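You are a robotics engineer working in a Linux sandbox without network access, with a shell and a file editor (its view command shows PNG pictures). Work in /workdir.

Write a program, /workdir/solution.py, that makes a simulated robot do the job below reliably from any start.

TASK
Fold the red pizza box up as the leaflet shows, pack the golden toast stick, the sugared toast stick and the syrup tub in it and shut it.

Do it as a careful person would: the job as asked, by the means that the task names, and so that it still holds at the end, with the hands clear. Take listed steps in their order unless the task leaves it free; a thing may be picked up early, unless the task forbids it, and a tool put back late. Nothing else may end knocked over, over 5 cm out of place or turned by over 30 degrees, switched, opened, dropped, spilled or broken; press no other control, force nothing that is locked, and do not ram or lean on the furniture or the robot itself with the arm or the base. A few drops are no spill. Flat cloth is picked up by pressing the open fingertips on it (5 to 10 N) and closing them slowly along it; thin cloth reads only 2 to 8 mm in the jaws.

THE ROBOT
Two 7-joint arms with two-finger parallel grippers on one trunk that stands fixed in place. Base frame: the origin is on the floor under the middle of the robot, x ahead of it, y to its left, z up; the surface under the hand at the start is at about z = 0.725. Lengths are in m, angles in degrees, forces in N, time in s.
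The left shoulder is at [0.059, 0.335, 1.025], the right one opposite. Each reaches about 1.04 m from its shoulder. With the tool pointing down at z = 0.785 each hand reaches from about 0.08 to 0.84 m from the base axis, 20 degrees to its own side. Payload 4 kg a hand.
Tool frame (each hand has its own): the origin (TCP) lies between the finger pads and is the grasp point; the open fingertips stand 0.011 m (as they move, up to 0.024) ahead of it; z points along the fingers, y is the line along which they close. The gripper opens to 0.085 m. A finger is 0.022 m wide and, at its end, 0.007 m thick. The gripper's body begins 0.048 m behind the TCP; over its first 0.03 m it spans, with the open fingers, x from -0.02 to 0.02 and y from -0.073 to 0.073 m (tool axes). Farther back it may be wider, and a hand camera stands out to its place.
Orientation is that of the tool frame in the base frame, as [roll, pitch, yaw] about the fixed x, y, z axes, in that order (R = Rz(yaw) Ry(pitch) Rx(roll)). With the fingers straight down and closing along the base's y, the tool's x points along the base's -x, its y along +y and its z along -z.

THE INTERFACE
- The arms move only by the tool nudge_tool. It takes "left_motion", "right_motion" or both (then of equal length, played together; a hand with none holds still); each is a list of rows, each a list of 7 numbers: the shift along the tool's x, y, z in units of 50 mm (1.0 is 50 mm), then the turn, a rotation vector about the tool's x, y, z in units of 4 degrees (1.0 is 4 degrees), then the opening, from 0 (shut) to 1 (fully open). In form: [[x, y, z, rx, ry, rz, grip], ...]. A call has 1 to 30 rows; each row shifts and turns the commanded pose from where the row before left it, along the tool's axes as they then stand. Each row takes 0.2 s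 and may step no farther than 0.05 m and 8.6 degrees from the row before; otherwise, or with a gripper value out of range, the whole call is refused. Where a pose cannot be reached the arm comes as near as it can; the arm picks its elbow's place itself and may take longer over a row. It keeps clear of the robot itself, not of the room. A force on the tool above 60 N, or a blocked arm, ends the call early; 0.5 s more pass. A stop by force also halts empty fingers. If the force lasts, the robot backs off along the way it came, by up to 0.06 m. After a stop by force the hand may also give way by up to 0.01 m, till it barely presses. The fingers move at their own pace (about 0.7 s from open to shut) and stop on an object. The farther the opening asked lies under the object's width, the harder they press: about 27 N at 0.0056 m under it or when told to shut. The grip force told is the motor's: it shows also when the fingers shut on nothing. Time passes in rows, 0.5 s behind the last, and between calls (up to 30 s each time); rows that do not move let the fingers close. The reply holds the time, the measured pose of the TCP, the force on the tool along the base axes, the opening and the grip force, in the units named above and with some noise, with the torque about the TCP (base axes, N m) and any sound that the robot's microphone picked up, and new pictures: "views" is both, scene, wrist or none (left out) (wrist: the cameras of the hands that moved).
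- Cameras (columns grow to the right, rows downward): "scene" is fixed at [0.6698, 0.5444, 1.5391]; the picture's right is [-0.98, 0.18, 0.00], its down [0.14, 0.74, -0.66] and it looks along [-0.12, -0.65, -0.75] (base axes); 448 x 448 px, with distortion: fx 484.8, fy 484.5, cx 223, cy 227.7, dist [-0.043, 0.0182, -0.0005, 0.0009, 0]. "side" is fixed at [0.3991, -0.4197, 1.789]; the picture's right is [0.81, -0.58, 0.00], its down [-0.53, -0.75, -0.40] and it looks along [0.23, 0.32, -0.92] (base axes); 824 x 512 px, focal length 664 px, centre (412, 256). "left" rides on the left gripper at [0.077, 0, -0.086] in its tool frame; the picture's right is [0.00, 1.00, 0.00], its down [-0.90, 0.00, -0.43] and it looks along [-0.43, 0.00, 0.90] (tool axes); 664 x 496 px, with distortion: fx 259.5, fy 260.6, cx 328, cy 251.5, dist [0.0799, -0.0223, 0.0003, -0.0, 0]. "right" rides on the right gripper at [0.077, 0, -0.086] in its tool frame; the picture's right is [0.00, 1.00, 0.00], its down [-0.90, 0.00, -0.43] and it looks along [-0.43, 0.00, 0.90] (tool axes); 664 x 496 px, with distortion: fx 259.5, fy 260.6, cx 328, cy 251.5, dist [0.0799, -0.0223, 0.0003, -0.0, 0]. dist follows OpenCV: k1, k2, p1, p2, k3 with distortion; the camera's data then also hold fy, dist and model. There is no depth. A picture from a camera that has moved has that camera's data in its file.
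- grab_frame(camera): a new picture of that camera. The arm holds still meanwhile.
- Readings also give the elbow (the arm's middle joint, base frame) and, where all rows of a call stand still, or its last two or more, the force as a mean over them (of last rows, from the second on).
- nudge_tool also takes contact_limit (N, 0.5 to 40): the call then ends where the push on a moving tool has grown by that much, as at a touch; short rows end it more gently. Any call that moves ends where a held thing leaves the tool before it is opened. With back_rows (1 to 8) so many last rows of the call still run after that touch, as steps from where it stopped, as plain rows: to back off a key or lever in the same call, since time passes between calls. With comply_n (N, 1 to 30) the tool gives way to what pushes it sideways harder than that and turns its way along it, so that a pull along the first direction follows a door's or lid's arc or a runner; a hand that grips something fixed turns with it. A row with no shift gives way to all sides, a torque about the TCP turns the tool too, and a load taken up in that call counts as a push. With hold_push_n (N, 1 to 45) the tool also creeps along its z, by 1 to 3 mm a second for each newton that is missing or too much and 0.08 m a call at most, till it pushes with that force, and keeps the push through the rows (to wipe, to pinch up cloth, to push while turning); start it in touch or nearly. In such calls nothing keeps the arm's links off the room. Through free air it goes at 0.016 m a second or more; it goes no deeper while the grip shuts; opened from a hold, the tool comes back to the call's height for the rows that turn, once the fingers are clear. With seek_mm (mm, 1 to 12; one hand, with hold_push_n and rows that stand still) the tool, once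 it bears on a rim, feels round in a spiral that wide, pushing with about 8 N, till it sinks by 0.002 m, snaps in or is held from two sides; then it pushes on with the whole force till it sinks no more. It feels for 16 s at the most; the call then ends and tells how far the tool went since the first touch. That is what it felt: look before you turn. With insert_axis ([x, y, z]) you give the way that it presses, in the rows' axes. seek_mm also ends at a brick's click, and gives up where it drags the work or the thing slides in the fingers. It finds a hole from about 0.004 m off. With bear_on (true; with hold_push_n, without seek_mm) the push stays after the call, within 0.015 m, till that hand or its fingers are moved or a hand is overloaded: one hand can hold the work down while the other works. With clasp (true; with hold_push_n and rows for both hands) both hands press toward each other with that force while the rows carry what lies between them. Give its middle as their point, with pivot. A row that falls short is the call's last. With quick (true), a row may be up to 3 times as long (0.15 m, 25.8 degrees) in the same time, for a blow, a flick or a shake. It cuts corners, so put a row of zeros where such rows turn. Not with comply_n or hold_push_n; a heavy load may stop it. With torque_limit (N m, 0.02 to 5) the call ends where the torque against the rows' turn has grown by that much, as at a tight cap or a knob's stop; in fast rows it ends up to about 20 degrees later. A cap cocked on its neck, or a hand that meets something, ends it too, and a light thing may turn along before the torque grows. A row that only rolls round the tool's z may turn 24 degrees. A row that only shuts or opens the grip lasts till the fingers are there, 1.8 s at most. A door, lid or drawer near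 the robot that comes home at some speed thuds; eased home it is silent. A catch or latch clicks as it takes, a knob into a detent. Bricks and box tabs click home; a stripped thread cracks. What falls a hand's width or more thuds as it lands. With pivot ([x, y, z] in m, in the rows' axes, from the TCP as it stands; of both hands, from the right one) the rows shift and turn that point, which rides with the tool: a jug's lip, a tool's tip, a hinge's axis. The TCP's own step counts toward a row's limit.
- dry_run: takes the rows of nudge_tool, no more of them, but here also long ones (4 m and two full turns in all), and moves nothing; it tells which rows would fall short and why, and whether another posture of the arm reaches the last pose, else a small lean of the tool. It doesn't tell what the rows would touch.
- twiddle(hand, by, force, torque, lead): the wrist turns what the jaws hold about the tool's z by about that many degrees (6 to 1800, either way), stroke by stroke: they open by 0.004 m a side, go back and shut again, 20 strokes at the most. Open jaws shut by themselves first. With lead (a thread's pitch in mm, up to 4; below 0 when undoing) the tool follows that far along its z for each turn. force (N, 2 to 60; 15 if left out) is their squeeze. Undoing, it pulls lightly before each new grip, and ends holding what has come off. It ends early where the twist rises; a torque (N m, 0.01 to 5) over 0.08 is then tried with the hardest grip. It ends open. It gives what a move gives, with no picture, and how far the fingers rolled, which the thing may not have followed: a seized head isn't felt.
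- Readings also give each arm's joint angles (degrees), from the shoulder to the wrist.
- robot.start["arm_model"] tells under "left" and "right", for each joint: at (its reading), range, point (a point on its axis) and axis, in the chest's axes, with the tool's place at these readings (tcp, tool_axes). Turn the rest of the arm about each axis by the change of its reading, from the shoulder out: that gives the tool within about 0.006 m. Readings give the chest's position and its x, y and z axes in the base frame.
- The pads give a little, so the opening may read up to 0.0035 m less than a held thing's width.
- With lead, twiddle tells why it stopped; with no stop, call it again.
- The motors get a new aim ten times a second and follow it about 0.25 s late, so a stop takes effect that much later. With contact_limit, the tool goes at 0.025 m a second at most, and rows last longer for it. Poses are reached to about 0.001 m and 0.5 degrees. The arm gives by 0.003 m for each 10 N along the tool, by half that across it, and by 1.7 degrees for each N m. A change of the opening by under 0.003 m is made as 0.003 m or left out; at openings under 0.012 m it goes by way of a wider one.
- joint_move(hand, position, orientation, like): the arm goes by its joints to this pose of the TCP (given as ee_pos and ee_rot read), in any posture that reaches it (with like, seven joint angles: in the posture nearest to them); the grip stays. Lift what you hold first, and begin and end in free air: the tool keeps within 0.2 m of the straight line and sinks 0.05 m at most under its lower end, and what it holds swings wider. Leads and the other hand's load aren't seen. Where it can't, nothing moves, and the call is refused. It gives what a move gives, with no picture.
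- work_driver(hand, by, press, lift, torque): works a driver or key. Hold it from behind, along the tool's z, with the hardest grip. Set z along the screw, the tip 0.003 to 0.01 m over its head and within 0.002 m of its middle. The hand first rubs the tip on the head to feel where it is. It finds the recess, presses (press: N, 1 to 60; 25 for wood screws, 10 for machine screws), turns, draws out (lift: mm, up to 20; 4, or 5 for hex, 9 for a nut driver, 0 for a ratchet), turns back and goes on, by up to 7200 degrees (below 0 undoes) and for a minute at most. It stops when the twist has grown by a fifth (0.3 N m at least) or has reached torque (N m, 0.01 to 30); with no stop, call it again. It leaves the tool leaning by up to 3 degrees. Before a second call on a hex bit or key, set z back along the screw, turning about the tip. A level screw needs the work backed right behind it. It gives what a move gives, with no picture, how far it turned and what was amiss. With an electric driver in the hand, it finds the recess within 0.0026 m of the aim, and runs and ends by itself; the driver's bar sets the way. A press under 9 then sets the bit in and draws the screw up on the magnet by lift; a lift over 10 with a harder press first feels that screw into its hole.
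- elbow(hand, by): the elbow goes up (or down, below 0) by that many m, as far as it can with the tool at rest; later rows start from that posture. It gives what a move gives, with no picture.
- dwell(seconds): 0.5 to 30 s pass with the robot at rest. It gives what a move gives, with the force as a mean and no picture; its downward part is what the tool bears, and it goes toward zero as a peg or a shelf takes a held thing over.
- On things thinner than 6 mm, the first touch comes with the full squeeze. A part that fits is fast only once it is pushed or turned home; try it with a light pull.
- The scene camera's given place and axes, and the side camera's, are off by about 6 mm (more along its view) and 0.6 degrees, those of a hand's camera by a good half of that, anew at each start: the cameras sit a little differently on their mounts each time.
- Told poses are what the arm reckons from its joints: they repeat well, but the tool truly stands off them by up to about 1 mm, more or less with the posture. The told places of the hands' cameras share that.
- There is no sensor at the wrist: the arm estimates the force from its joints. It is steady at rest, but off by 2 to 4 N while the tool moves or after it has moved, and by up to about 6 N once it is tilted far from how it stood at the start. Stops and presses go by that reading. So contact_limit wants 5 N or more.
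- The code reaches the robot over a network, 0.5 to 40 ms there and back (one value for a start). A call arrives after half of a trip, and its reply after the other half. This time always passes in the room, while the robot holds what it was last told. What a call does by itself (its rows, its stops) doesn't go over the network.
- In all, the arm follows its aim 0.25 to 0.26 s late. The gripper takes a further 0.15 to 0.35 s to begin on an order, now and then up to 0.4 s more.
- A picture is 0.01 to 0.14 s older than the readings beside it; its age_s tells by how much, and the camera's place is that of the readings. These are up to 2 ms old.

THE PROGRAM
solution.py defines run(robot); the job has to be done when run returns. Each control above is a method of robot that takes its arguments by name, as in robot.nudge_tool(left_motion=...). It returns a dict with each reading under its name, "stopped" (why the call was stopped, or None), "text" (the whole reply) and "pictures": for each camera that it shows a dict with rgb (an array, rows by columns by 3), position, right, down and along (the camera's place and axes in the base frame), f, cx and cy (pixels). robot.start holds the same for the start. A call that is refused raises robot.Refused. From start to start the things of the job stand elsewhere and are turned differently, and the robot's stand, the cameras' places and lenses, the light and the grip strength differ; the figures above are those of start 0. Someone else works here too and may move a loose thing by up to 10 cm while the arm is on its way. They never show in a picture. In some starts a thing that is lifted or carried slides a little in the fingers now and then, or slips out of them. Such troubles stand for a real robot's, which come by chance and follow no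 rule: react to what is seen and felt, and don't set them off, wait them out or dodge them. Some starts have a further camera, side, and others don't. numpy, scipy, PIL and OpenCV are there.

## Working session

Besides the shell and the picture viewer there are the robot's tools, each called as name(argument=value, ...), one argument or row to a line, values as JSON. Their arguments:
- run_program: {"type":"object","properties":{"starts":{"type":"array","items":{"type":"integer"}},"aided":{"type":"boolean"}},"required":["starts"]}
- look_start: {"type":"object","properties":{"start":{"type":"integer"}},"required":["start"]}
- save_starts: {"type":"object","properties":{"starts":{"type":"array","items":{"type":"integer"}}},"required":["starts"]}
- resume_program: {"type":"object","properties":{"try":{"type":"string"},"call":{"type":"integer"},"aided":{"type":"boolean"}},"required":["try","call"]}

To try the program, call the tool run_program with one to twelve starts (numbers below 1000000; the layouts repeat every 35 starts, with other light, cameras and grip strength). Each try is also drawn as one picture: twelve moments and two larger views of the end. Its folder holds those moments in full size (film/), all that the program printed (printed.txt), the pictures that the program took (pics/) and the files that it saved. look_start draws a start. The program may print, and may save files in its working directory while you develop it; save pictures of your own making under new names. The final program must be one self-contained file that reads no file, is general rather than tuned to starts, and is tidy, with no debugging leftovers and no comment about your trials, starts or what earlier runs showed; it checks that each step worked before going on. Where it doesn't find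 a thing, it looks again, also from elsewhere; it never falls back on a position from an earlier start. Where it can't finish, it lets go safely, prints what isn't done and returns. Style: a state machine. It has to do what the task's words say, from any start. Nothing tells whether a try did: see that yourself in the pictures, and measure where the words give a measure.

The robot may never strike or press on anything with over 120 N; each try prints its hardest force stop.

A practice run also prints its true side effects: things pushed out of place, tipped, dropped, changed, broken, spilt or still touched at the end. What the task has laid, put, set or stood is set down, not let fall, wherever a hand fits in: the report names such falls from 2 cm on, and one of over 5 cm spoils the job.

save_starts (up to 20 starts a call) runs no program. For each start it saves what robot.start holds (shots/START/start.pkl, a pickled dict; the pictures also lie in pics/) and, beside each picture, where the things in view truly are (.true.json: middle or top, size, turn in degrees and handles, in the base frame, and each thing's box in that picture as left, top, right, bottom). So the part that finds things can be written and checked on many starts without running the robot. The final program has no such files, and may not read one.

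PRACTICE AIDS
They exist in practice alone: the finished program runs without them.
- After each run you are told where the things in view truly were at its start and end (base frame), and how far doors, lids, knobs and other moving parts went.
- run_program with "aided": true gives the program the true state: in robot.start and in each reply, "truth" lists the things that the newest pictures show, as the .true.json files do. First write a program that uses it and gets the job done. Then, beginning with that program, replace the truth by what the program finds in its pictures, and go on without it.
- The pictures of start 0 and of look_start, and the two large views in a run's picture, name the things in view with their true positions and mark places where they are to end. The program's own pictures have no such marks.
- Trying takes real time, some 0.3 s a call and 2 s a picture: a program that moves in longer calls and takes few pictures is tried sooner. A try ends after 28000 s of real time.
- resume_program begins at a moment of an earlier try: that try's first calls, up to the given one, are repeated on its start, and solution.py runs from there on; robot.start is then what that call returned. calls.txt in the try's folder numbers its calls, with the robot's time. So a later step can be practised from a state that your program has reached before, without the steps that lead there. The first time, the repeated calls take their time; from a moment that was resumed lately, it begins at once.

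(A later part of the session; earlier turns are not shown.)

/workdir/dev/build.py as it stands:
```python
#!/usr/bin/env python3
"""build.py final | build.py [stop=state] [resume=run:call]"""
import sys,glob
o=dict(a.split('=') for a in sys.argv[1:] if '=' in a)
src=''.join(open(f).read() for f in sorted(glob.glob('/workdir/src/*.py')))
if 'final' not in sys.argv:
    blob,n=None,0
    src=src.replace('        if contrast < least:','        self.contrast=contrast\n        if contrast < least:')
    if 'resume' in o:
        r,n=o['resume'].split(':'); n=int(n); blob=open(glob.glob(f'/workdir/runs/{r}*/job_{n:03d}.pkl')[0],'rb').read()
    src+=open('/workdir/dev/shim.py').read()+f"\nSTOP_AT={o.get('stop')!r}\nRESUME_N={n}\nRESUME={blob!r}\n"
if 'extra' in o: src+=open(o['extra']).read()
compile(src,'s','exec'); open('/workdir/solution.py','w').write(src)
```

```bash
cd /workdir && python3 dev/build.py final && wc -l solution.py && sed -n 1,420p solution.py
```

```text
1267 solution.py
"""Fold the red pizza box, pack two toast sticks and a syrup tub in it, and shut it.

Lengths are in mm and angles in degrees. The box's own frame has its origin on the table under the middle
of the base, y toward the lid and z up. Card springs back, so free-standing panels are creased well past
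square. One hand pins the card while the other folds; the hand cameras check every step.
"""
import re
from collections import Counter
from itertools import product

import cv2
import numpy as np
from scipy.spatial.transform import Rotation

HANDS = ('left', 'right')
OTHER = {'left': 'right', 'right': 'left'}
TABLE = 725.0


class Snag(Exception):
    """A step went amiss and is to be begun anew."""


class Trouble(Exception):
    """The job cannot be carried through."""


# ---------------------------------------------------------------- geometry

def sind(a):
    return np.sin(np.radians(a))


def cosd(a):
    return np.cos(np.radians(a))


def wrap(a, middle=0):
    return (a - middle + 180) % 360 - 180 + middle


def heading(a):
    return np.array([cosd(a), sind(a), 0.0])


def bearing(v):
    return np.degrees(np.arctan2(v[1], v[0]))


def turn(rotvec):
    return Rotation.from_rotvec(np.array(rotvec, float), degrees=True).as_matrix()


def tip_ahead(width):
    """How far the fingertips stand ahead of the TCP at this opening."""
    return np.sqrt(57 ** 2 - (width / 2 - 6) ** 2) - 32.8


class Pose:
    """A hand's TCP, the bearing of its camera side, its lean from the vertical (a rotation vector) and its opening."""

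    def __init__(self, p, bearing, lean, width):
        self.p, self.lean = np.array(p, float), np.array(lean, float)
        self.bearing, self.width = float(bearing), float(width)
        self.R = turn(self.lean) @ turn((0, 0, self.bearing)) @ np.diag([1.0, -1.0, -1.0])

    @classmethod
    def from_axes(cls, p, R, width):
        axis = np.cross(R[:, 2], (0, 0, 1))
        size = np.linalg.norm(axis)
        lean = axis / max(size, 1e-9) * np.degrees(np.arctan2(size, -R[2, 2]))
        return cls(p, bearing(turn(-lean) @ R[:, 0]), lean, width)

    def toward(self, other, t):
        return Pose(self.p + (other.p - self.p) * t, self.bearing + (other.bearing - self.bearing) * t,
                    self.lean + (other.lean - self.lean) * t, other.width)

    def but(self, shift=(0, 0, 0), width=None):
        return Pose(self.p + shift, self.bearing, self.lean, self.width if width is None else width)

    def above(self, height):
        """This pose, lifted if need be till the fingertips are `height` over the table."""
        return self.but((0, 0, max(0, TABLE + height - self.tip()[2])))

    def tip(self, at=(0, 0)):
        return self.p + self.R @ (at[0], at[1], tip_ahead(self.width))


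class Frame:
    """A frame that lies on the table."""

    def __init__(self, x, y, yaw):
        self.origin, self.yaw, self.R = np.array([x, y, TABLE]), yaw, turn((0, 0, yaw))

    def out(self, p):
        return self.origin + np.asarray(p, float) @ self.R.T

    def into(self, p):
        return (np.asarray(p, float) - self.origin) @ self.R

    def sub(self, x, y, yaw):
        return Frame(*self.out((x, y, 0))[:2], self.yaw + yaw)

    def pose(self, tip, camera, lean=0, toward=0, width=0, at=(0, 0)):
        """The pose that puts the fingertips (the point `at` in their plane) on `tip`."""
        pose = Pose((0, 0, 0), camera + self.yaw, lean * heading(toward + self.yaw + 90), width)
        return pose.but(self.out(tip) - pose.tip(at))


ROOM = Frame(0, 0, 0)


# ---------------------------------------------------------------- pictures

class View:
    """One picture and its camera, whose told place and axes are off by its `mount` and by the arm's `slack`."""

    def __init__(self, picture, mount):
        self.mount, self.slack = mount, np.zeros(6)
        self.rgb = np.asarray(picture['rgb'], np.float32)
        self.told_place = np.array(picture['position']) * 1000
        self.told_axes = Rotation.from_matrix([picture[k] for k in ('right', 'down', 'along')]).as_matrix()
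        self.focal = np.array([picture['f'], picture.get('fy', picture['f'])])
        self.centre = np.array([picture['cx'], picture['cy']])
        self.dist = picture.get('dist', np.zeros(5))
        r, g, b = cv2.split(cv2.GaussianBlur(self.rgb, (0, 0), 0.7))
        self.redness = (r + np.minimum(b, g + 12)) / 2 - g
        self.red_share = self.redness / (r + 8)
        self.dull = np.float32(r - b < 0.22 * np.percentile(r - b, 80))  # the gripper, the floor, the slate
        self.red = (1 - self.dull) * np.clip((self.red_share - 0.13) / 0.08, -1, 1)

    def against_wood(self):
        """Each pixel's warmth, yellowness and lightness, as logarithms, relative to those of the table's wood."""
        logs = np.log(cv2.GaussianBlur(self.rgb, (0, 0), 0.8) + 8)
        tones = np.dstack([logs[..., 0] - logs[..., 2], logs[..., 1] - logs[..., 2], logs.mean(-1)])
        pixels = self.project(table_grid((600, 0), 280, 8, TABLE))
        table = self.sample(tones, pixels)
        wood = self.shows(pixels) & (table[..., 0] > 0.25) & (self.sample(self.red, pixels) < -0.4)
        return tones - np.median(table[wood], 0) if wood.any() else tones

    def camera(self):
        shift, twist = np.split(self.mount + self.slack, 2)
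        return self.told_place + shift @ self.told_axes, turn(twist) @ self.told_axes

    def project(self, points):
        place, axes = self.camera()
        c = (points - place) @ axes.T
        x, y = np.moveaxis(c[..., :2] / np.maximum(c[..., 2:], 1), -1, 0)
        k1, k2, p1, p2, k3 = self.dist
        rr = np.minimum(x * x + y * y, 2.6)
        k = 1 + rr * (k1 + rr * (k2 + rr * k3))
        bent = np.stack([x * k + 2 * p1 * x * y + p2 * (rr + 2 * x * x),
                         y * k + 2 * p2 * x * y + p1 * (rr + 2 * y * y)], -1)
        return bent * self.focal + self.centre

    def shows(self, pixels, border=3):
        return ((pixels >= border) & (pixels < np.array(self.rgb.shape[1::-1]) - border)).all(-1)

    @staticmethod
    def sample(image, pixels):
        return cv2.remap(image, np.clip(pixels, -9, 9999).astype(np.float32), None, cv2.INTER_LINEAR)


def table_grid(centre, half, cell, z):
    """Points of a square, level grid; rows run along y and columns along x."""
    steps = np.arange(-round(half / cell), round(half / cell) + 1) * cell
    x, y = np.meshgrid(centre[0] + steps, centre[1] + steps)
    return np.dstack([x, y, np.full_like(x, z, float)])


def spun(image, angle):
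    """A grid image turned about its middle, from x toward y."""
    middle = (image.shape[0] - 1) / 2
    return cv2.warpAffine(image, cv2.getRotationMatrix2D((middle, middle), -float(angle), 1), image.shape[:2])


def best_match(evidence, template, angles):
    """The highest correlation of the turned template with the evidence: (score, row, column, angle)."""
    found = []
    for angle in angles:
        score = cv2.filter2D(evidence, -1, spun(template, angle), borderType=cv2.BORDER_CONSTANT)
        row, column = np.unravel_index(score.argmax(), score.shape)
        found.append((score[row, column], row, column, angle))
    return max(found)


# ---------------------------------------------------------------- the card

CARD = 3.0
SIDES = {-1: 'left', 1: 'right'}
ENDS = {-1: 'front', 1: 'back'}
MOUNT_SPREAD, SLACK_SPREAD = (4, 4, 6, 0.35, 0.35, 0.35), (0.7, 0.7, 0.7, 0.1, 0.1, 0.1)


class Panel:
    """A convex piece of the flat blank. Its outline begins with the two ends of its crease."""

    def __init__(self, parent, outline):
        self.parent = parent
        corners = np.c_[np.array(outline, float), np.zeros(len(outline))]
        runs = np.roll(corners, -1, 0) - corners
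        lengths = np.linalg.norm(runs, axis=1)
        normals = np.cross(runs / lengths[:, None], (0, 0, 1))
        normals *= np.sign((corners[0] - corners.mean(0)) @ normals[0])
        self.hinge, self.axis = corners[0] + (0, 0, CARD / 2), np.cross((0, 0, 1), normals[0])
        self.planes = np.r_[[(0, 0, 1), (0, 0, -1)], normals]
        self.offsets = np.r_[CARD, 0, (corners * normals).sum(1)]
        self.red_planes = np.arange(len(self.planes)) < (3 if parent else 99)
        self.edges = np.concatenate([np.full(max(1, int(n / 5)), i) for i, n in enumerate(lengths)])
        shares = np.concatenate([(np.arange(n) + 1) / (n + 1) for n in np.bincount(self.edges)])
        self.rim = corners[self.edges] + shares[:, None] * runs[self.edges]
        self.rim_normals = normals[self.edges]


def cut_blank():
    def strip(parent, y0, x0, y1, x1):
        return Panel(parent, [(-x0, y0), (x0, y0), (x1, y1), (-x1, y1)])

    panels = {'base': strip(None, -81.5, 76.5, 81.5, 76.5),
              'front wall': strip('base', -81.5, 78.5, -133, 78.5),
              'wall top': strip('front wall', -133, 73.5, -140, 73.5),
              'inner wall': strip('wall top', -140, 73.5, -188, 71.5),
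              'back wall': strip('base', 81.5, 77, 133, 77),
              'lid': strip('back wall', 133, 71.5, 286, 71.5),
              'flap': strip('lid', 286, 67, 328, 56)}
    side = np.array([(76.5, -78.5), (76.5, 78.5), (127.5, 78.5), (127.5, -78.5)])
    ear = np.array([(79.5, 78.5), (125.7, 78.5), (125.7, 117), (116.3, 137.2), (79.5, 137.2)])
    wing = np.array([(71.5, 139), (71.5, 279), (115, 263), (115, 187), (106, 169), (96, 154.4), (85, 144)])
    tab = np.array([(25, -188), (59, -188), (57, -191), (27, -191)])
    for s, name in SIDES.items():
        panels[f'{name} tab'] = Panel('inner wall', tab * (s, 1))
        panels[f'{name} side'] = Panel('base', side * (s, 1))
        panels[f'{name} wing'] = Panel('lid', wing * (s, 1))
        for t, end in ENDS.items():
            panels[f'{name} {end} ear'] = Panel(f'{name} side', ear * (s, t))
    for panel in panels.values():
        if panel.parent:
            child = panel.hinge - (0, 0, CARD / 2)
            parent = panels[panel.parent]
            parent.red_planes |= np.abs(parent.planes @ child - parent.offsets) < 0.1
    return panels


PANELS = cut_blank()


class Card:
    """The box as it is believed to be: `state` holds its x, y and yaw and the fold of each panel."""

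    def __init__(self, x, y, yaw):
        self.state = {'x': x, 'y': y, 'yaw': yaw, **dict.fromkeys(PANELS, 0.0)}

    @property
    def frame(self):
        return Frame(self.state['x'], self.state['y'], self.state['yaw'])

    def put(self, frame):
        self.state.update(x=frame.origin[0], y=frame.origin[1], yaw=frame.yaw)

    def placed(self):
        """Each panel's turn and shift, from the flat blank to the room."""
        frame = self.frame
        places = {None: (frame.R, frame.origin)}
        for name, panel in PANELS.items():
            R, shift = places[panel.parent]
            fold = turn(panel.axis * self.state[name])
            places[name] = R @ fold, shift + R @ (panel.hinge - fold @ panel.hinge)
        return places

    def cast(self, eye, targets):
        """For rays from the eye through the targets (depth 1): the first hit's depth, and whether it is red."""
        depth, red = np.full(len(targets), np.inf), np.zeros(len(targets), bool)
        places = self.placed()
        for name, panel in PANELS.items():
            R, shift = places[name]
            rate = (targets - eye) @ R @ panel.planes.T
            t = (panel.offsets - panel.planes @ ((eye - shift) @ R)) / np.where(rate == 0, 1e-9, rate)
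            entries = np.where(rate < 0, t, -np.inf)
            enter = entries.max(1)
            hit = (enter < np.where(rate >= 0, t, np.inf).min(1)) & (enter < depth)
            depth[hit], red[hit] = enter[hit], panel.red_planes[entries.argmax(1)[hit]]
        return depth, red

    def borders(self, view):
        """The points at which this view should show a red face end: panel names, places on the blank, normals."""
        eye, places = view.camera()[0], self.placed()
        names, flat, points, normals = [], [], [], []
        for name, panel in PANELS.items():
            R, shift = places[name]
            near = CARD * (((eye - shift) @ R)[2] > CARD / 2)
            creased = panel.red_planes[2 + panel.edges]
            rim = np.r_[panel.rim + (0, 0, near), panel.rim[creased] + (0, 0, CARD - near)]
            rays = rim @ R.T + shift - eye
            outward = np.r_[panel.rim_normals, panel.rim_normals[creased]] @ R.T
            across = np.cross(rays, np.cross(outward, R[:, 2]))
            across *= np.sign((across * outward).sum(1, keepdims=True))
            across /= np.linalg.norm(across, axis=1, keepdims=True) + 1e-9
            names += [name] * len(rim)
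            flat.append(rim), points.append(rays + eye), normals.append(across)
        names, flat, points, normals = np.array(names), np.vstack(flat), np.vstack(points), np.vstack(normals)
        pixel = np.linalg.norm(points - eye, axis=1, keepdims=True) / view.focal[0]
        depth, red = self.cast(eye, np.vstack([points + k * pixel * normals for k in (-0.3, -2.5, 0.7, 2.2)]))
        depth, red = depth.reshape(4, -1), red.reshape(4, -1)
        keep = red[0] & red[1] & ~red[2] & ~red[3] & (depth[0] > 0.985) & view.shows(view.project(points))
        return names[keep], flat[keep], normals[keep]

    def locate(self, names, flat):
        points, places = np.zeros_like(flat), self.placed()
        for name in set(names):
            points[names == name] = flat[names == name] @ places[name][0].T + places[name][1]
        return points

    def observe(self, view, reach):
        """Seek each border within `reach` pixels of where it should be."""
        names, flat, normals = self.borders(view)
        if not len(names):
            return None
        points = self.locate(names, flat)
        pixels = view.project(points)
        along = view.project(points + np.cross(points - view.camera()[0], normals) / 300) - pixels
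        across = along[:, ::-1] * (1, -1) / np.linalg.norm(along, axis=1, keepdims=True)
        across *= np.sign((across * (view.project(points + normals) - pixels)).sum(1, keepdims=True))
        steps = np.arange(-reach - 3, reach + 3.1, 0.5)
        lines = pixels[:, None] + steps[None, :, None] * across[:, None]
        redness, share = view.sample(view.redness, lines), view.sample(view.red_share, lines)
        inner, outer = slice(0, -12), slice(12, None)
        fall = np.maximum(redness[:, 4:-8] - redness[:, 8:-4], 0)
        real = (share[:, inner] > 0.15) & (redness[:, 9:-3] < 0.62 * redness[:, inner]) & view.shows(lines[:, outer], 0)
        offsets = steps[6:-6]
        best = (fall * real * np.exp(-(offsets / (reach + 1)) ** 2)).argmax(1)
        near = np.abs(offsets - offsets[best][:, None]) <= 1.01
        weight = near * fall ** 2 + 1e-9
        offset = (weight * offsets).sum(1) / weight.sum(1)
        hidden = view.sample(view.dull, lines[:, [len(steps) // 2 - 5, len(steps) // 2 + 6]]).max(1) > 0.5
        return {'names': names, 'flat': flat, 'across': across, 'seen': pixels + offset[:, None] * across,
                'found': real[np.arange(len(best)), best], 'offset': offset, 'hidden': hidden}

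    def fit(self, views, folds=(), mounts=(), reaches=(20, 12, 7, 4, 3, 2), without=()):
        """Fit the box's place, the named folds and the given camera mounts to the red borders in the views."""
        slots = [(self.state, key, 30) for key in ('x', 'y', 'yaw')] + [(self.state, name, 5) for name in folds]
        if mounts:
            slots += [(mount, i, spread) for mount in mounts for i, spread in enumerate(MOUNT_SPREAD)]
            slots += [(view.slack, i, spread) for view in views for i, spread in enumerate(SLACK_SPREAD)]
        prior = np.array([store[key] if store is self.state else 0 for store, key, _ in slots])
        stiffness = 1 / np.array([spread for _, _, spread in slots]) ** 2
        for reach in reaches:
            sightings = [(view, seen) for view in views if (seen := self.observe(view, reach))]
            if not sightings:
                return
            for _, seen in sightings:
                seen['found'] &= ~np.isin(seen['names'], without)

            def misses():
                return np.concatenate([((s['seen'] - view.project(self.locate(s['names'], s['flat']))) * s['across'])
                                       .sum(1)[s['found']] for view, s in sightings])

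            miss, slopes = misses(), []
            for store, key, _ in slots:
                store[key] += 0.05
                slopes.append((miss - misses()) / 0.05)
                store[key] -= 0.05
            slopes, step = np.array(slopes).T, np.zeros(len(slots))
            pull = stiffness * (prior - [store[key] for store, key, _ in slots])
            for scale in (0.6, 0.4, 0.25, 0.25):
                weighted = slopes.T / (1 + ((miss - slopes @ step) / (scale * reach)) ** 2) ** 2
                step = np.linalg.solve(weighted @ slopes + np.diag(stiffness), weighted @ miss + pull)
            for (store, key, _), change in zip(slots, step):
                store[key] += change

    def agreement(self, view, reach=2):
        """How many borders the view bears out, and how many it belies."""
        seen = self.observe(view, reach)
        return (seen['found'].sum(), (~seen['found'] & ~seen['hidden']).sum()) if seen else (0, 0)

    def merit(self, view):
        """How well the box accounts for the view, by its borders and by the red that it covers."""
        covered = np.zeros(view.red.shape, np.uint8)
        for name, (R, shift) in list(self.placed().items())[1:]:
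            outline = view.project((PANELS[name].rim + (0, 0, CARD / 2)) @ R.T + shift)
            cv2.fillPoly(covered, [np.int32(16 * outline)], 1, shift=4)
        found, missed = self.agreement(view, 3)
        return found - missed + view.red[covered > 0].sum() / 30

    def measure(self, view, folds):
        """Fit the box to one view, trying each of the named folds at every angle. Tell whether the fit is sound."""
        moving = list(folds)
        for name, panel in PANELS.items():
            moving += [name] * (panel.parent in moving)
        self.fit([view], without=moving)
        for _ in range(3):
            for name in folds:
                merits = {self.state[name]: self.merit(view) + 5}
                for angle in range(-23 if 'ear' in name else 1, 125, 4):
                    self.state[name] = angle
                    merits[angle] = self.merit(view)
                self.state[name] = max(merits, key=merits.get)
            bent = [name for name in PANELS if name in moving or abs(self.state[name]) > 5 or 'ear' in name]
            self.fit([view], bent, reaches=(9, 6, 4, 3, 2))
            found, missed = self.agreement(view)
            if found > 8 * missed:
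                break
        return found > 40 and found > 2.5 * missed

    def search(self, views, centre, half, turns):
        """Match the box's outline, as folded, anywhere near `centre` and at any of these yaws."""
        cell, frame = 5, self.frame
        grid = table_grid(centre, half + 340, cell, TABLE + CARD)
        evidence = np.zeros(grid.shape[:2], np.float32)
        for view in views:
            pixels = view.project(grid)
            evidence += view.shows(pixels) * view.sample(view.red, pixels)
        own = frame.out(table_grid((0, 0), 360, cell, CARD))
        depth, _ = self.cast(views[0].camera()[0], own.reshape(-1, 3))
        red = np.float32(np.isfinite(depth)).reshape(own.shape[:2])
        template = 2 * red - cv2.dilate(red, np.ones((11, 11)))
        score, row, column, yaw = best_match(evidence, template, turns)
        self.state.update(x=grid[row, column, 0], y=grid[row, column, 1], yaw=float(yaw))
        return score / red.sum()
```

```bash
cd /workdir && sed -n 420,850p solution.py
```

```text
# ---------------------------------------------------------------- the food

SLATE = 8.0
SLATE_HALVES = np.array([100, 60])
CLEAR, FAINT = 0.19, 0.09  # how much a thing must stand out from what is round it


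def find_slate(views):
    """The slate's frame: a dark, neutral oblong with wood all round it."""
    grid = table_grid((600, 130), 440, 5, TABLE + SLATE)
    evidence = np.zeros(grid.shape[:2], np.float32)
    for view in views:
        pixels = view.project(grid)
        warmth, _, light = np.moveaxis(view.sample(view.against_wood(), pixels), -1, 0)
        slate = (warmth < -0.2) & (light < -0.05) & (light > -1.1)
        wood = (np.abs(warmth) < 0.15) & (light > -0.8)
        evidence += view.shows(pixels) * (slate * 1.0 - wood) / len(views)
    beyond = (np.abs(table_grid((0, 0), 150, 5, 0)[..., :2]) - SLATE_HALVES).max(-1)
    inside, round_it = beyond <= 0, (beyond > 0) & (beyond <= 20)
    template = (inside / inside.sum() - round_it / round_it.sum()).astype(np.float32)
    score, row, column, yaw = best_match(evidence, template, range(0, 180, 5))
    return Frame(*grid[row, column, :2], yaw) if score > 0.6 else None


class Food:
    """A thing to pack. A golden one is yellower than the slate, wood or card round it, and a pale one lighter."""

    def __init__(self, name, length, width, golden, seen_at, grip, berth, push=0):
        self.name, self.length, self.width, self.golden, self.seen_at = name, length, width, golden, seen_at
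        self.grip, self.berth, self.push = grip, berth, push
        self.round = length == width
        self.frame, self.floor, self.packed = None, SLATE, False
        if self.round:
            self.normals = np.array([heading(a) for a in range(0, 360, 30)])
            self.rim = self.normals * width / 2
        else:
            sides = [((x, s * width / 2, 0), (0, s, 0)) for s in (-1, 1) for x in np.linspace(-36, 36, 7)]
            ends = [((s * length / 2, y, 0), (s, 0, 0)) for s in (-1, 1) for y in (-4, 4)]
            self.rim, self.normals = np.array(sides + ends).transpose(1, 0, 2)

    def find(self, view, area, halves, least):
        """Seek the thing in an oblong area: a patch of its shape and hue that stands out all along its rim."""
        warmth, yellowness, light = np.moveaxis(view.against_wood(), -1, 0)
        tint = yellowness if self.golden else light - (warmth + yellowness) / 3
        hue = yellowness > 0.06 if self.golden else (yellowness < 0.06) & (warmth < 0.05) & (light > -0.5)
        cell = 2
        grid = table_grid((0, 0), max(halves) + self.length / 2 + 12, cell, self.floor + self.seen_at)
        pixels = view.project(area.out(grid))
        outer = cv2.GaussianBlur(np.where(view.shows(pixels), view.sample(tint, pixels), 3), (0, 0), 0.8)
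        inner = np.where(view.sample(np.float32(hue), pixels) > 0.3, outer, -3)
        rows, columns = np.nonzero((np.abs(grid[..., :2]) <= halves).all(-1) & (self.round | (inner > -3)))
        found = [(-1, 0, 0, 0)]
        for yaw in ([0] if self.round else range(0, 180, 4)) if len(rows) else ():
            ins, outs = (np.rint((self.rim + gap * self.normals) @ turn((0, 0, yaw)).T / cell).astype(int)
                         for gap in (-6, 8))
            steps = [inner[rows + a[1], columns + a[0]] - outer[rows + b[1], columns + b[0]] for a, b in zip(ins, outs)]
            contrasts = np.partition(steps, 1, axis=0)[1]
            best = contrasts.argmax()
            found.append((contrasts[best], *grid[rows[best], columns[best], :2], yaw))
        contrast, *place = max(found)
        if contrast < least:
            return False
        self.frame = area.sub(*place)
        ring = view.project(self.frame.out(self.rim + 11 * self.normals + (0, 0, self.floor)))[None]
        if np.median(view.sample(view.red, ring)) > 0:
            self.floor = CARD
        else:
            self.floor = SLATE if (view.sample(warmth, ring) < -0.25).mean() > 0.25 else 0.0
        self.centre_on(view, tint)
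        return True

    def centre_on(self, view, tint):
        """Fit the thing's rim to where its tint falls off."""
        steps = np.arange(-9, 9.1, 0.5)
        lines = self.rim[:, None] + steps[:, None] * self.normals[:, None] + (0, 0, self.floor + self.seen_at)
        rates = np.c_[self.normals[:, :2], np.radians(np.cross(self.rim, self.normals)[:, 2]), np.ones(len(self.rim))]
        for _ in range(3):
            values = view.sample(tint, view.project(self.frame.out(lines)))
            fall = np.maximum(values[:, :-6] - values[:, 6:], 1e-3) ** 4
            self.frame = self.frame.sub(*np.linalg.lstsq(rates, fall @ steps[3:-3] / fall.sum(1), 1e-6)[0][:3])


def order_of_food():
    """The food in packing order, each with its gentle grip and its berth along the box's x."""
    return [Food('golden toast stick', 94, 27, golden=True, seen_at=12, grip=25, berth=-28),
            Food('sugared toast stick', 94, 27, golden=False, seen_at=17, grip=25, berth=14, push=-19),
            Food('syrup tub', 46, 46, golden=False, seen_at=28, grip=41, berth=37)]


# ---------------------------------------------------------------- the arms

MIDDLE_BEARING = {'left': 330, 'right': 30}  # each wrist turns about 180 degrees to either side of this
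HOME_JOINTS = [-10, 25, -35, 90, 15, 70, 0]
OPEN, WRIST, REACH = 85.0, 309, 716


class Arms:
    """Takes the hands through poses, and keeps what they feel, hear and see."""

    def __init__(self, robot):
        self.robot, self.reading, self.clicks = robot, robot.start, 0
        self.aim = {hand: self.measured(hand, OPEN) for hand in HANDS}
        self.shoulder = {hand: 1000 * np.add(robot.start['chest position'], robot.start['arm_model'][hand]['point'][1])
                         for hand in HANDS}
        self.mounts = {camera: np.zeros(6) for camera in (*HANDS, 'scene')}

    def call(self, control, **arguments):
        try:
            return control(**arguments)
        except self.robot.Refused as refusal:
            raise Snag(f'refused: {refusal}') from None

    def measured(self, hand, width=None):
        R = Rotation.from_euler('xyz', self.reading[f'{hand}_ee_rot'], degrees=True).as_matrix()
        pose = Pose.from_axes(1000 * np.array(self.reading[f'{hand}_ee_pos']), R,
                              self.aim[hand].width if width is None else width)
        return Pose(pose.p, wrap(pose.bearing, MIDDLE_BEARING[hand]), pose.lean, pose.width)

    def opening(self, hand):
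        return 1000 * self.reading[f'{hand}_gripper_width']

    def squeeze(self, hand):
        return self.reading[f'{hand}_finger_force']

    def force(self, hand):
        return np.array(self.reading[f'{hand}_force'])

    def view(self, camera):
        self.go(left=[self.aim['left']])
        return View(self.call(self.robot.grab_frame, camera=camera)['pictures'][camera], self.mounts[camera])

    def within_reach(self, hand, pose):
        """The pose, leant about its fingertips toward the shoulder as far as the arm's length asks."""
        axis = heading(bearing(self.shoulder[hand] - pose.p) + 90)
        for extra in range(35):
            leant = Pose(pose.p, wrap(pose.bearing, MIDDLE_BEARING[hand]), pose.lean + extra * axis, pose.width)
            leant = leant.but(pose.tip() - leant.tip())
            if np.linalg.norm(leant.p - WRIST * leant.R[:, 2] - self.shoulder[hand]) < REACH:
                break
        return leant

    def rows_through(self, stations, step, spin):
        """The pairs of poses, row by row, from the present aim through the stations."""
        path = [[self.aim[hand] for hand in HANDS]]
        for ends in stations:
            pairs = list(zip(path[-1], ends))
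            size = max(max(np.linalg.norm(b.p - a.p) / step,
                           np.hypot(np.linalg.norm(b.lean - a.lean), b.bearing - a.bearing) / spin) for a, b in pairs)
            count = max(1, int(np.ceil(size - 1e-6)))
            path += [[a.toward(b, (i + 1) / count) for a, b in pairs] for i in range(count)]
        return path

    def go(self, left=(), right=(), step=45, spin=7.6, carrying=False, **limits):
        """Take both hands through their poses together; a hand with none holds still."""
        tracks = [[self.within_reach(hand, pose) for pose in poses] or [self.aim[hand]]
                  for hand, poses in zip(HANDS, (left, right))]
        stations = [[track[min(k, len(track) - 1)] for track in tracks] for k in range(max(map(len, tracks)))]
        halts = 0
        while stations:
            path = self.rows_through(stations, step, spin)
            done = min(30, len(path) - 1)
            self.reading = self.call(self.robot.nudge_tool, **limits, **{
                f'{hand}_motion': [self.row(a[i], b[i]) for a, b in zip(path[:done], path[1:])]
                for i, hand in enumerate(HANDS)})
            text, stopped = self.reading['text'], self.reading['stopped']
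            self.clicks += text.count('click')
            self.aim, stations = dict(zip(HANDS, path[done])), path[done + 1:]
            if 'out of reach' in text:
                self.aim = {hand: self.measured(hand) for hand in HANDS}
                raise Snag('a pose is out of reach')
            if stopped:
                row = re.search(r'stopped in row (\d+)', text)
                done = min(done, int(row.group(1))) if row else done
                self.aim = {hand: self.measured(hand, pose.width) for hand, pose in zip(HANDS, path[done])}
                stations, halts = path[done:], halts + 1
                if carrying or halts > 4 or 'left the tool' not in stopped:
                    raise Snag(stopped)
            if 'leant on' in text:
                raise Snag('an arm touched something')

    @staticmethod
    def row(a, b):
        twist = Rotation.from_matrix(a.R.T @ b.R).as_rotvec(degrees=True)
        return [float(value) for value in (*(a.R.T @ (b.p - a.p) / 50), *(twist / 4), b.width / OPEN)]

    def move(self, hand, poses, **options):
        self.go(**{hand: poses}, **options)

    def bearing_down(self, hand, pose, force):
        """The pose, sunk so that the springy arm will bear down with this force, but no more than it may lag."""
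        room = 25 - (self.measured(hand).p - pose.p)[2]
        return pose.but((0, 0, -max(0, min(0.6 * (force - self.force(hand)[2]), room))))

    def press(self, hand, pose, force):
        """From a pose that just touches, bear down with about this force."""
        self.move(hand, [pose.but((0, 0, z)) for z in (10, 5, 1, -3, -0.4 * force)])
        if self.force(hand)[2] < force - 3:
            self.move(hand, [self.bearing_down(hand, self.aim[hand], force)])

    def rise(self, height=100):
        self.go(*([pose.but((0, 0, 12 * (pose.tip()[2] < TABLE + 20))), pose.above(height)]
                  for pose in self.aim.values()))

    def release(self):
        """Open whichever hand holds something, where it stands."""
        holding = {hand: 1 < self.opening(hand) and self.squeeze(hand) > 1 for hand in HANDS}
        self.go(*([self.measured(hand, min(OPEN, self.opening(hand) + 14) if holding[hand] else None)] * 4
                  for hand in HANDS))

    def withdraw(self):
        """Draw each hand back along its fingers, and then away from the other."""
        drawn = [pose.but(-100 * pose.R[:, 2]) for pose in self.aim.values()]
        self.go(*([pose, pose.but((0, y, 0)).above(200)] for pose, y in zip(drawn, (60, -60))))

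    def home(self):
        """Give both arms the posture in which their wrists have the most room to turn."""
        self.rise(260)
        for hand, y in zip(HANDS, (230, -230)):
            pose = ROOM.pose((450, y, 260), MIDDLE_BEARING[hand], width=self.aim[hand].width)
            orientation = Rotation.from_matrix(pose.R).as_euler('xyz', degrees=True)
            self.reading = self.call(self.robot.joint_move, hand=hand, position=(pose.p / 1000).tolist(),
                                     orientation=orientation.tolist(), like=HOME_JOINTS)
            self.aim[hand] = self.measured(hand) if self.reading['stopped'] else pose

    def station(self, left=None, right=None):
        """Take the hands up and over to these poses, or out of the way. The left one waits aside while they turn."""
        self.rise()
        right = right or ROOM.pose((330, -420, 260), 0)
        line = max(self.aim['right'].p[1], right.p[1]) + 300

        def aside(pose):
            return pose if pose.p[1] >= line else pose.but((0, line - pose.p[1], 0)).above(175)

        left = left or aside(ROOM.pose((430, 150, 200), 360, width=self.aim['left'].width))
        self.go(left=[aside(self.aim['left']), aside(left), left, left], right=[self.aim['right'], right])
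        self.aim = {hand: pose.but(self.measured(hand).p - pose.p) for hand, pose in self.aim.items()}


# ---------------------------------------------------------------- the job

BLANK_MIDDLE = 68
WORK_X, TURNING_X, WORK_YAW = 505, 465, 180
SLIP = 1.2  # fingers that drag flat card travel about this much farther than it does
PRY_HOLD = 30  # newtons with which the card is pinned while a panel is pried up
SIDE_PANELS = ('left side', 'right side')
FRONT_PANELS = ('front wall', 'inner wall')
LID_PANELS = ('back wall', 'lid', 'flap')


def at_edge(hinge, r, z, lean=0):
    """Shut fingers with their inner side `r` out from a crease; `hinge` lies on the crease with x pointing out."""
    return hinge.pose((r, 0, z), 0, lean, 0, at=(-11, 0))


class Job:
    """A state machine. Each state looks at how things stand, mends or does one thing, and returns the next state."""

    def __init__(self, robot):
        self.arms, self.card, self.food = Arms(robot), Card(600, -150, 0), order_of_food()
        self.slate = self.turning_place = self.work_place = self.held = None
        self.attempts = Counter()
        self.state = self.survey

    def run(self):
        while self.state:
            try:
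                self.state = self.state()
            except Snag as snag:
                print(f'{self.state.__name__}: {snag}')
                self.attempt('getting past snags', 12)
                self.let_go()

    def attempt(self, what, limit=4):
        self.attempts[what] += 1
        if self.attempts[what] > limit:
            raise Trouble(f'{what} failed {limit} times')
        return self.attempts[what]

    def worked(self, panels):
        """Those of the panels that may no longer be flat."""
        return [panel for panel in panels if self.attempts[f'folding the {panel}']]

    def let_go(self):
        """Set down what is held, open the hands and draw them clear."""
        for step in (self.put_back, self.arms.release, self.arms.withdraw, self.arms.home):
            try:
                step()
            except Snag as snag:
                print(f'letting go: {snag}')

    def undone(self):
        left = [f'packing the {food.name}' for food in self.food if not food.packed] + ['shutting the box']
        return ['folding the box'] * (self.state not in (self.pack, self.shut, self.check_lid)) + left

    # ------------------------------------------------------------ looking

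    def sight(self, hand, folds=()):
        """Fit the box to a new picture from this hand; if it isn't where it was, seek it round about."""
        card, view = self.card, self.arms.view(hand)
        before = dict(card.state)
        if card.measure(view, folds):
            return view
        card.state.update(before)
        card.search([view], card.frame.origin, 160, range(0, 360, 4))
        if card.measure(view, folds):
            return view
        card.state.update(before)
        return None

    def look(self, hand, folds=()):
        view = self.sight(hand, folds)
        if not view:
            raise Snag('the box is not to be made out')
        return view

    def inspect(self, y, folds=(), height=170):
        """Look down on the box with the right hand, from other places too if need be."""
        spot = self.card.frame.out((0, y, height - TABLE))
        for *shift, camera in ((-45, 0, 0, 0), (0, -60, 60, -90), (-30, 40, 130, 0), (30, 0, 130, 180)):
            self.arms.station(right=ROOM.pose(spot + shift, camera, width=OPEN))
            if view := self.sight('right', folds):
                return view
        raise Trouble('the box is not to be found')

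    def get_set(self, hand, **poses):
        """Hover at poses that are functions of the box's frame, and see with `hand` that the box is still there."""
        before, believed = self.card.frame, dict(self.card.state)
        self.arms.station(**{name: pose(before) for name, pose in poses.items()})
        self.look(hand)
        now = self.card.frame
        if np.linalg.norm(now.origin - before.origin) > 12 or abs(wrap(now.yaw - before.yaw)) > 5:
            raise Snag('the box has been moved')
        self.card.state.update(believed)
        return before

    # ------------------------------------------------------------ placing the box

    def clear_of_slate(self, radius, limit):
        """The farthest y up to `limit` at which a disc on the line of work stays clear of the slate."""
        def distance(y):
            return np.linalg.norm(np.maximum(np.abs(self.slate.into((WORK_X, y, 0))[:2]) - SLATE_HALVES, 0))

        y = -400
        while y < limit and distance(y + 5) > radius:
            y += 5
        return y

    def slide(self):
        """Press the right hand's fingertips on the flat blank and drag it to where it has room to turn."""
        self.attempt('sliding the blank', 8)
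        arms = self.arms

        def on_card(frame, z):
            return frame.pose((0, BLANK_MIDDLE - 40, z), -frame.yaw, width=OPEN)

        here = self.get_set('right', right=lambda frame: on_card(frame, 130))
        arms.press('right', on_card(here, CARD), 16)
        way = self.turning_place - here.out((0, BLANK_MIDDLE, 0))
        way *= min(1, 180 / np.linalg.norm(way))
        arms.move('right', [arms.aim['right'].but(SLIP * way)], step=8)
        self.card.put(Frame(*(here.origin + way)[:2], here.yaw))

    def haul(self, s):
        """Pinch the standing side `s` with the right hand, turn the box clear of the slate and take it to work."""
        self.attempt('placing the box', 8)
        arms, goal, yaw = self.arms, self.work_place, self.card.frame.yaw
        swing = wrap(goal.yaw - yaw)
        camera = min((90, -90), key=lambda c: abs(wrap(yaw + c + swing / 2 - MIDDLE_BEARING['right'])))

        def astride(frame, z, width):
            return frame.pose((79 * s, 15, z), camera, width=width)

        here = self.get_set('right', right=lambda frame: astride(frame, 130, 50))
        frames = [Frame(*self.turning_place[:2], yaw + part).sub(0, -BLANK_MIDDLE, 0)
                  for part in np.linspace(0, swing, 12) if abs(swing) > 25]
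        arms.move('right', [astride(here, 25, 50)] + [astride(here, 25, 0)] * 4, step=30)
        arms.move('right', [astride(frame, 26, 0) for frame in frames + [goal]], step=25, spin=5)
        arms.move('right', [astride(goal, 25, 40)] * 4 + [astride(goal, 100, 40)])
        self.card.put(goal)

    def ready(self, y, folds=(), height=170):
        """Inspect the box, and first bring it to the place for the next step if it lies elsewhere."""
        while True:
            view, here, goal = self.inspect(y, folds, height), self.card.frame, self.work_place
            standing = [s for s, name in SIDES.items() if self.card.state[f'{name} side'] > 70]
            if not standing and np.linalg.norm(self.turning_place - here.out((0, BLANK_MIDDLE, 0))) > 50:
                self.slide()
            elif standing and (np.linalg.norm(here.origin - goal.origin) > 25 or abs(wrap(here.yaw - goal.yaw)) > 7):
                self.haul(standing[0])
            else:
                return view

    # ------------------------------------------------------------ folding

    def pin(self, hand, spot, force, pusher):
        """Pin the card with `hand` at (x, y, camera, lean, toward), the other hand hovering at `pusher`."""
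        x, y, camera, lean, toward = spot

        def above(frame, z=100):
            return frame.pose((x, y, z), camera, lean, toward)

        frame = self.get_set(OTHER[hand], **{hand: above, OTHER[hand]: pusher})
        self.arms.press(hand, above(frame, CARD + 9 * sind(lean)), force)

    def pry(self, hand, hinge, width):
        """Push on a flat panel's edge and lift it by friction, while the pinning hand leans against the push."""
        arms, other, outward = self.arms, OTHER[hand], hinge.R[:, 0]
        lookout, rest = arms.aim[hand], arms.aim[other]
        arms.move(hand, [at_edge(hinge, width + 7, z) for z in (70, 30, 8, 4, 1, -1.5)])
        brace = rest.but(outward * np.clip(0.75 * (9 + arms.force(other) @ outward), 0, 12))
        r, z = width - 9, -1
        for _ in range(4):
            z += 0.3 * np.clip(arms.force(hand)[2] - 6, 0, 8)
            brace = arms.bearing_down(other, brace, PRY_HOLD - 2)
            arms.go(**{hand: [at_edge(hinge, r, z)], other: [brace]}, step=5)
            push = arms.force(hand) @ outward
            if push > 14 and arms.force(hand)[2] < 10 and arms.force(other)[2] > 20:
                break
            r = max(width - 24, r - 0.8 * max(0, 16 - push))
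        shift = hinge.into(arms.measured(hand).tip((-11, 0)))[0] + 2 - width
        hinge, r = hinge.sub(shift, 0, 0), r - shift
        arms.move(hand, [at_edge(hinge, r * cosd(a), r * sind(a)) for a in np.linspace(0, 58, 10)])
        arms.go(**{hand: [at_edge(hinge, width + 9, r * sind(58) - 4)], other: [rest]}, step=10)
        arms.move(hand, [at_edge(hinge, width + 9, 70), lookout])

    def overfold(self, hinge, width, angle):
        """Get the right hand's fingers behind a lifted panel, fold it over to this angle and hold it there a while."""
        def arc(a):
            if a <= 90:
                return at_edge(hinge, (width - 5) * cosd(a) + 1.5 * sind(a), width * sind(a) - 13)
```

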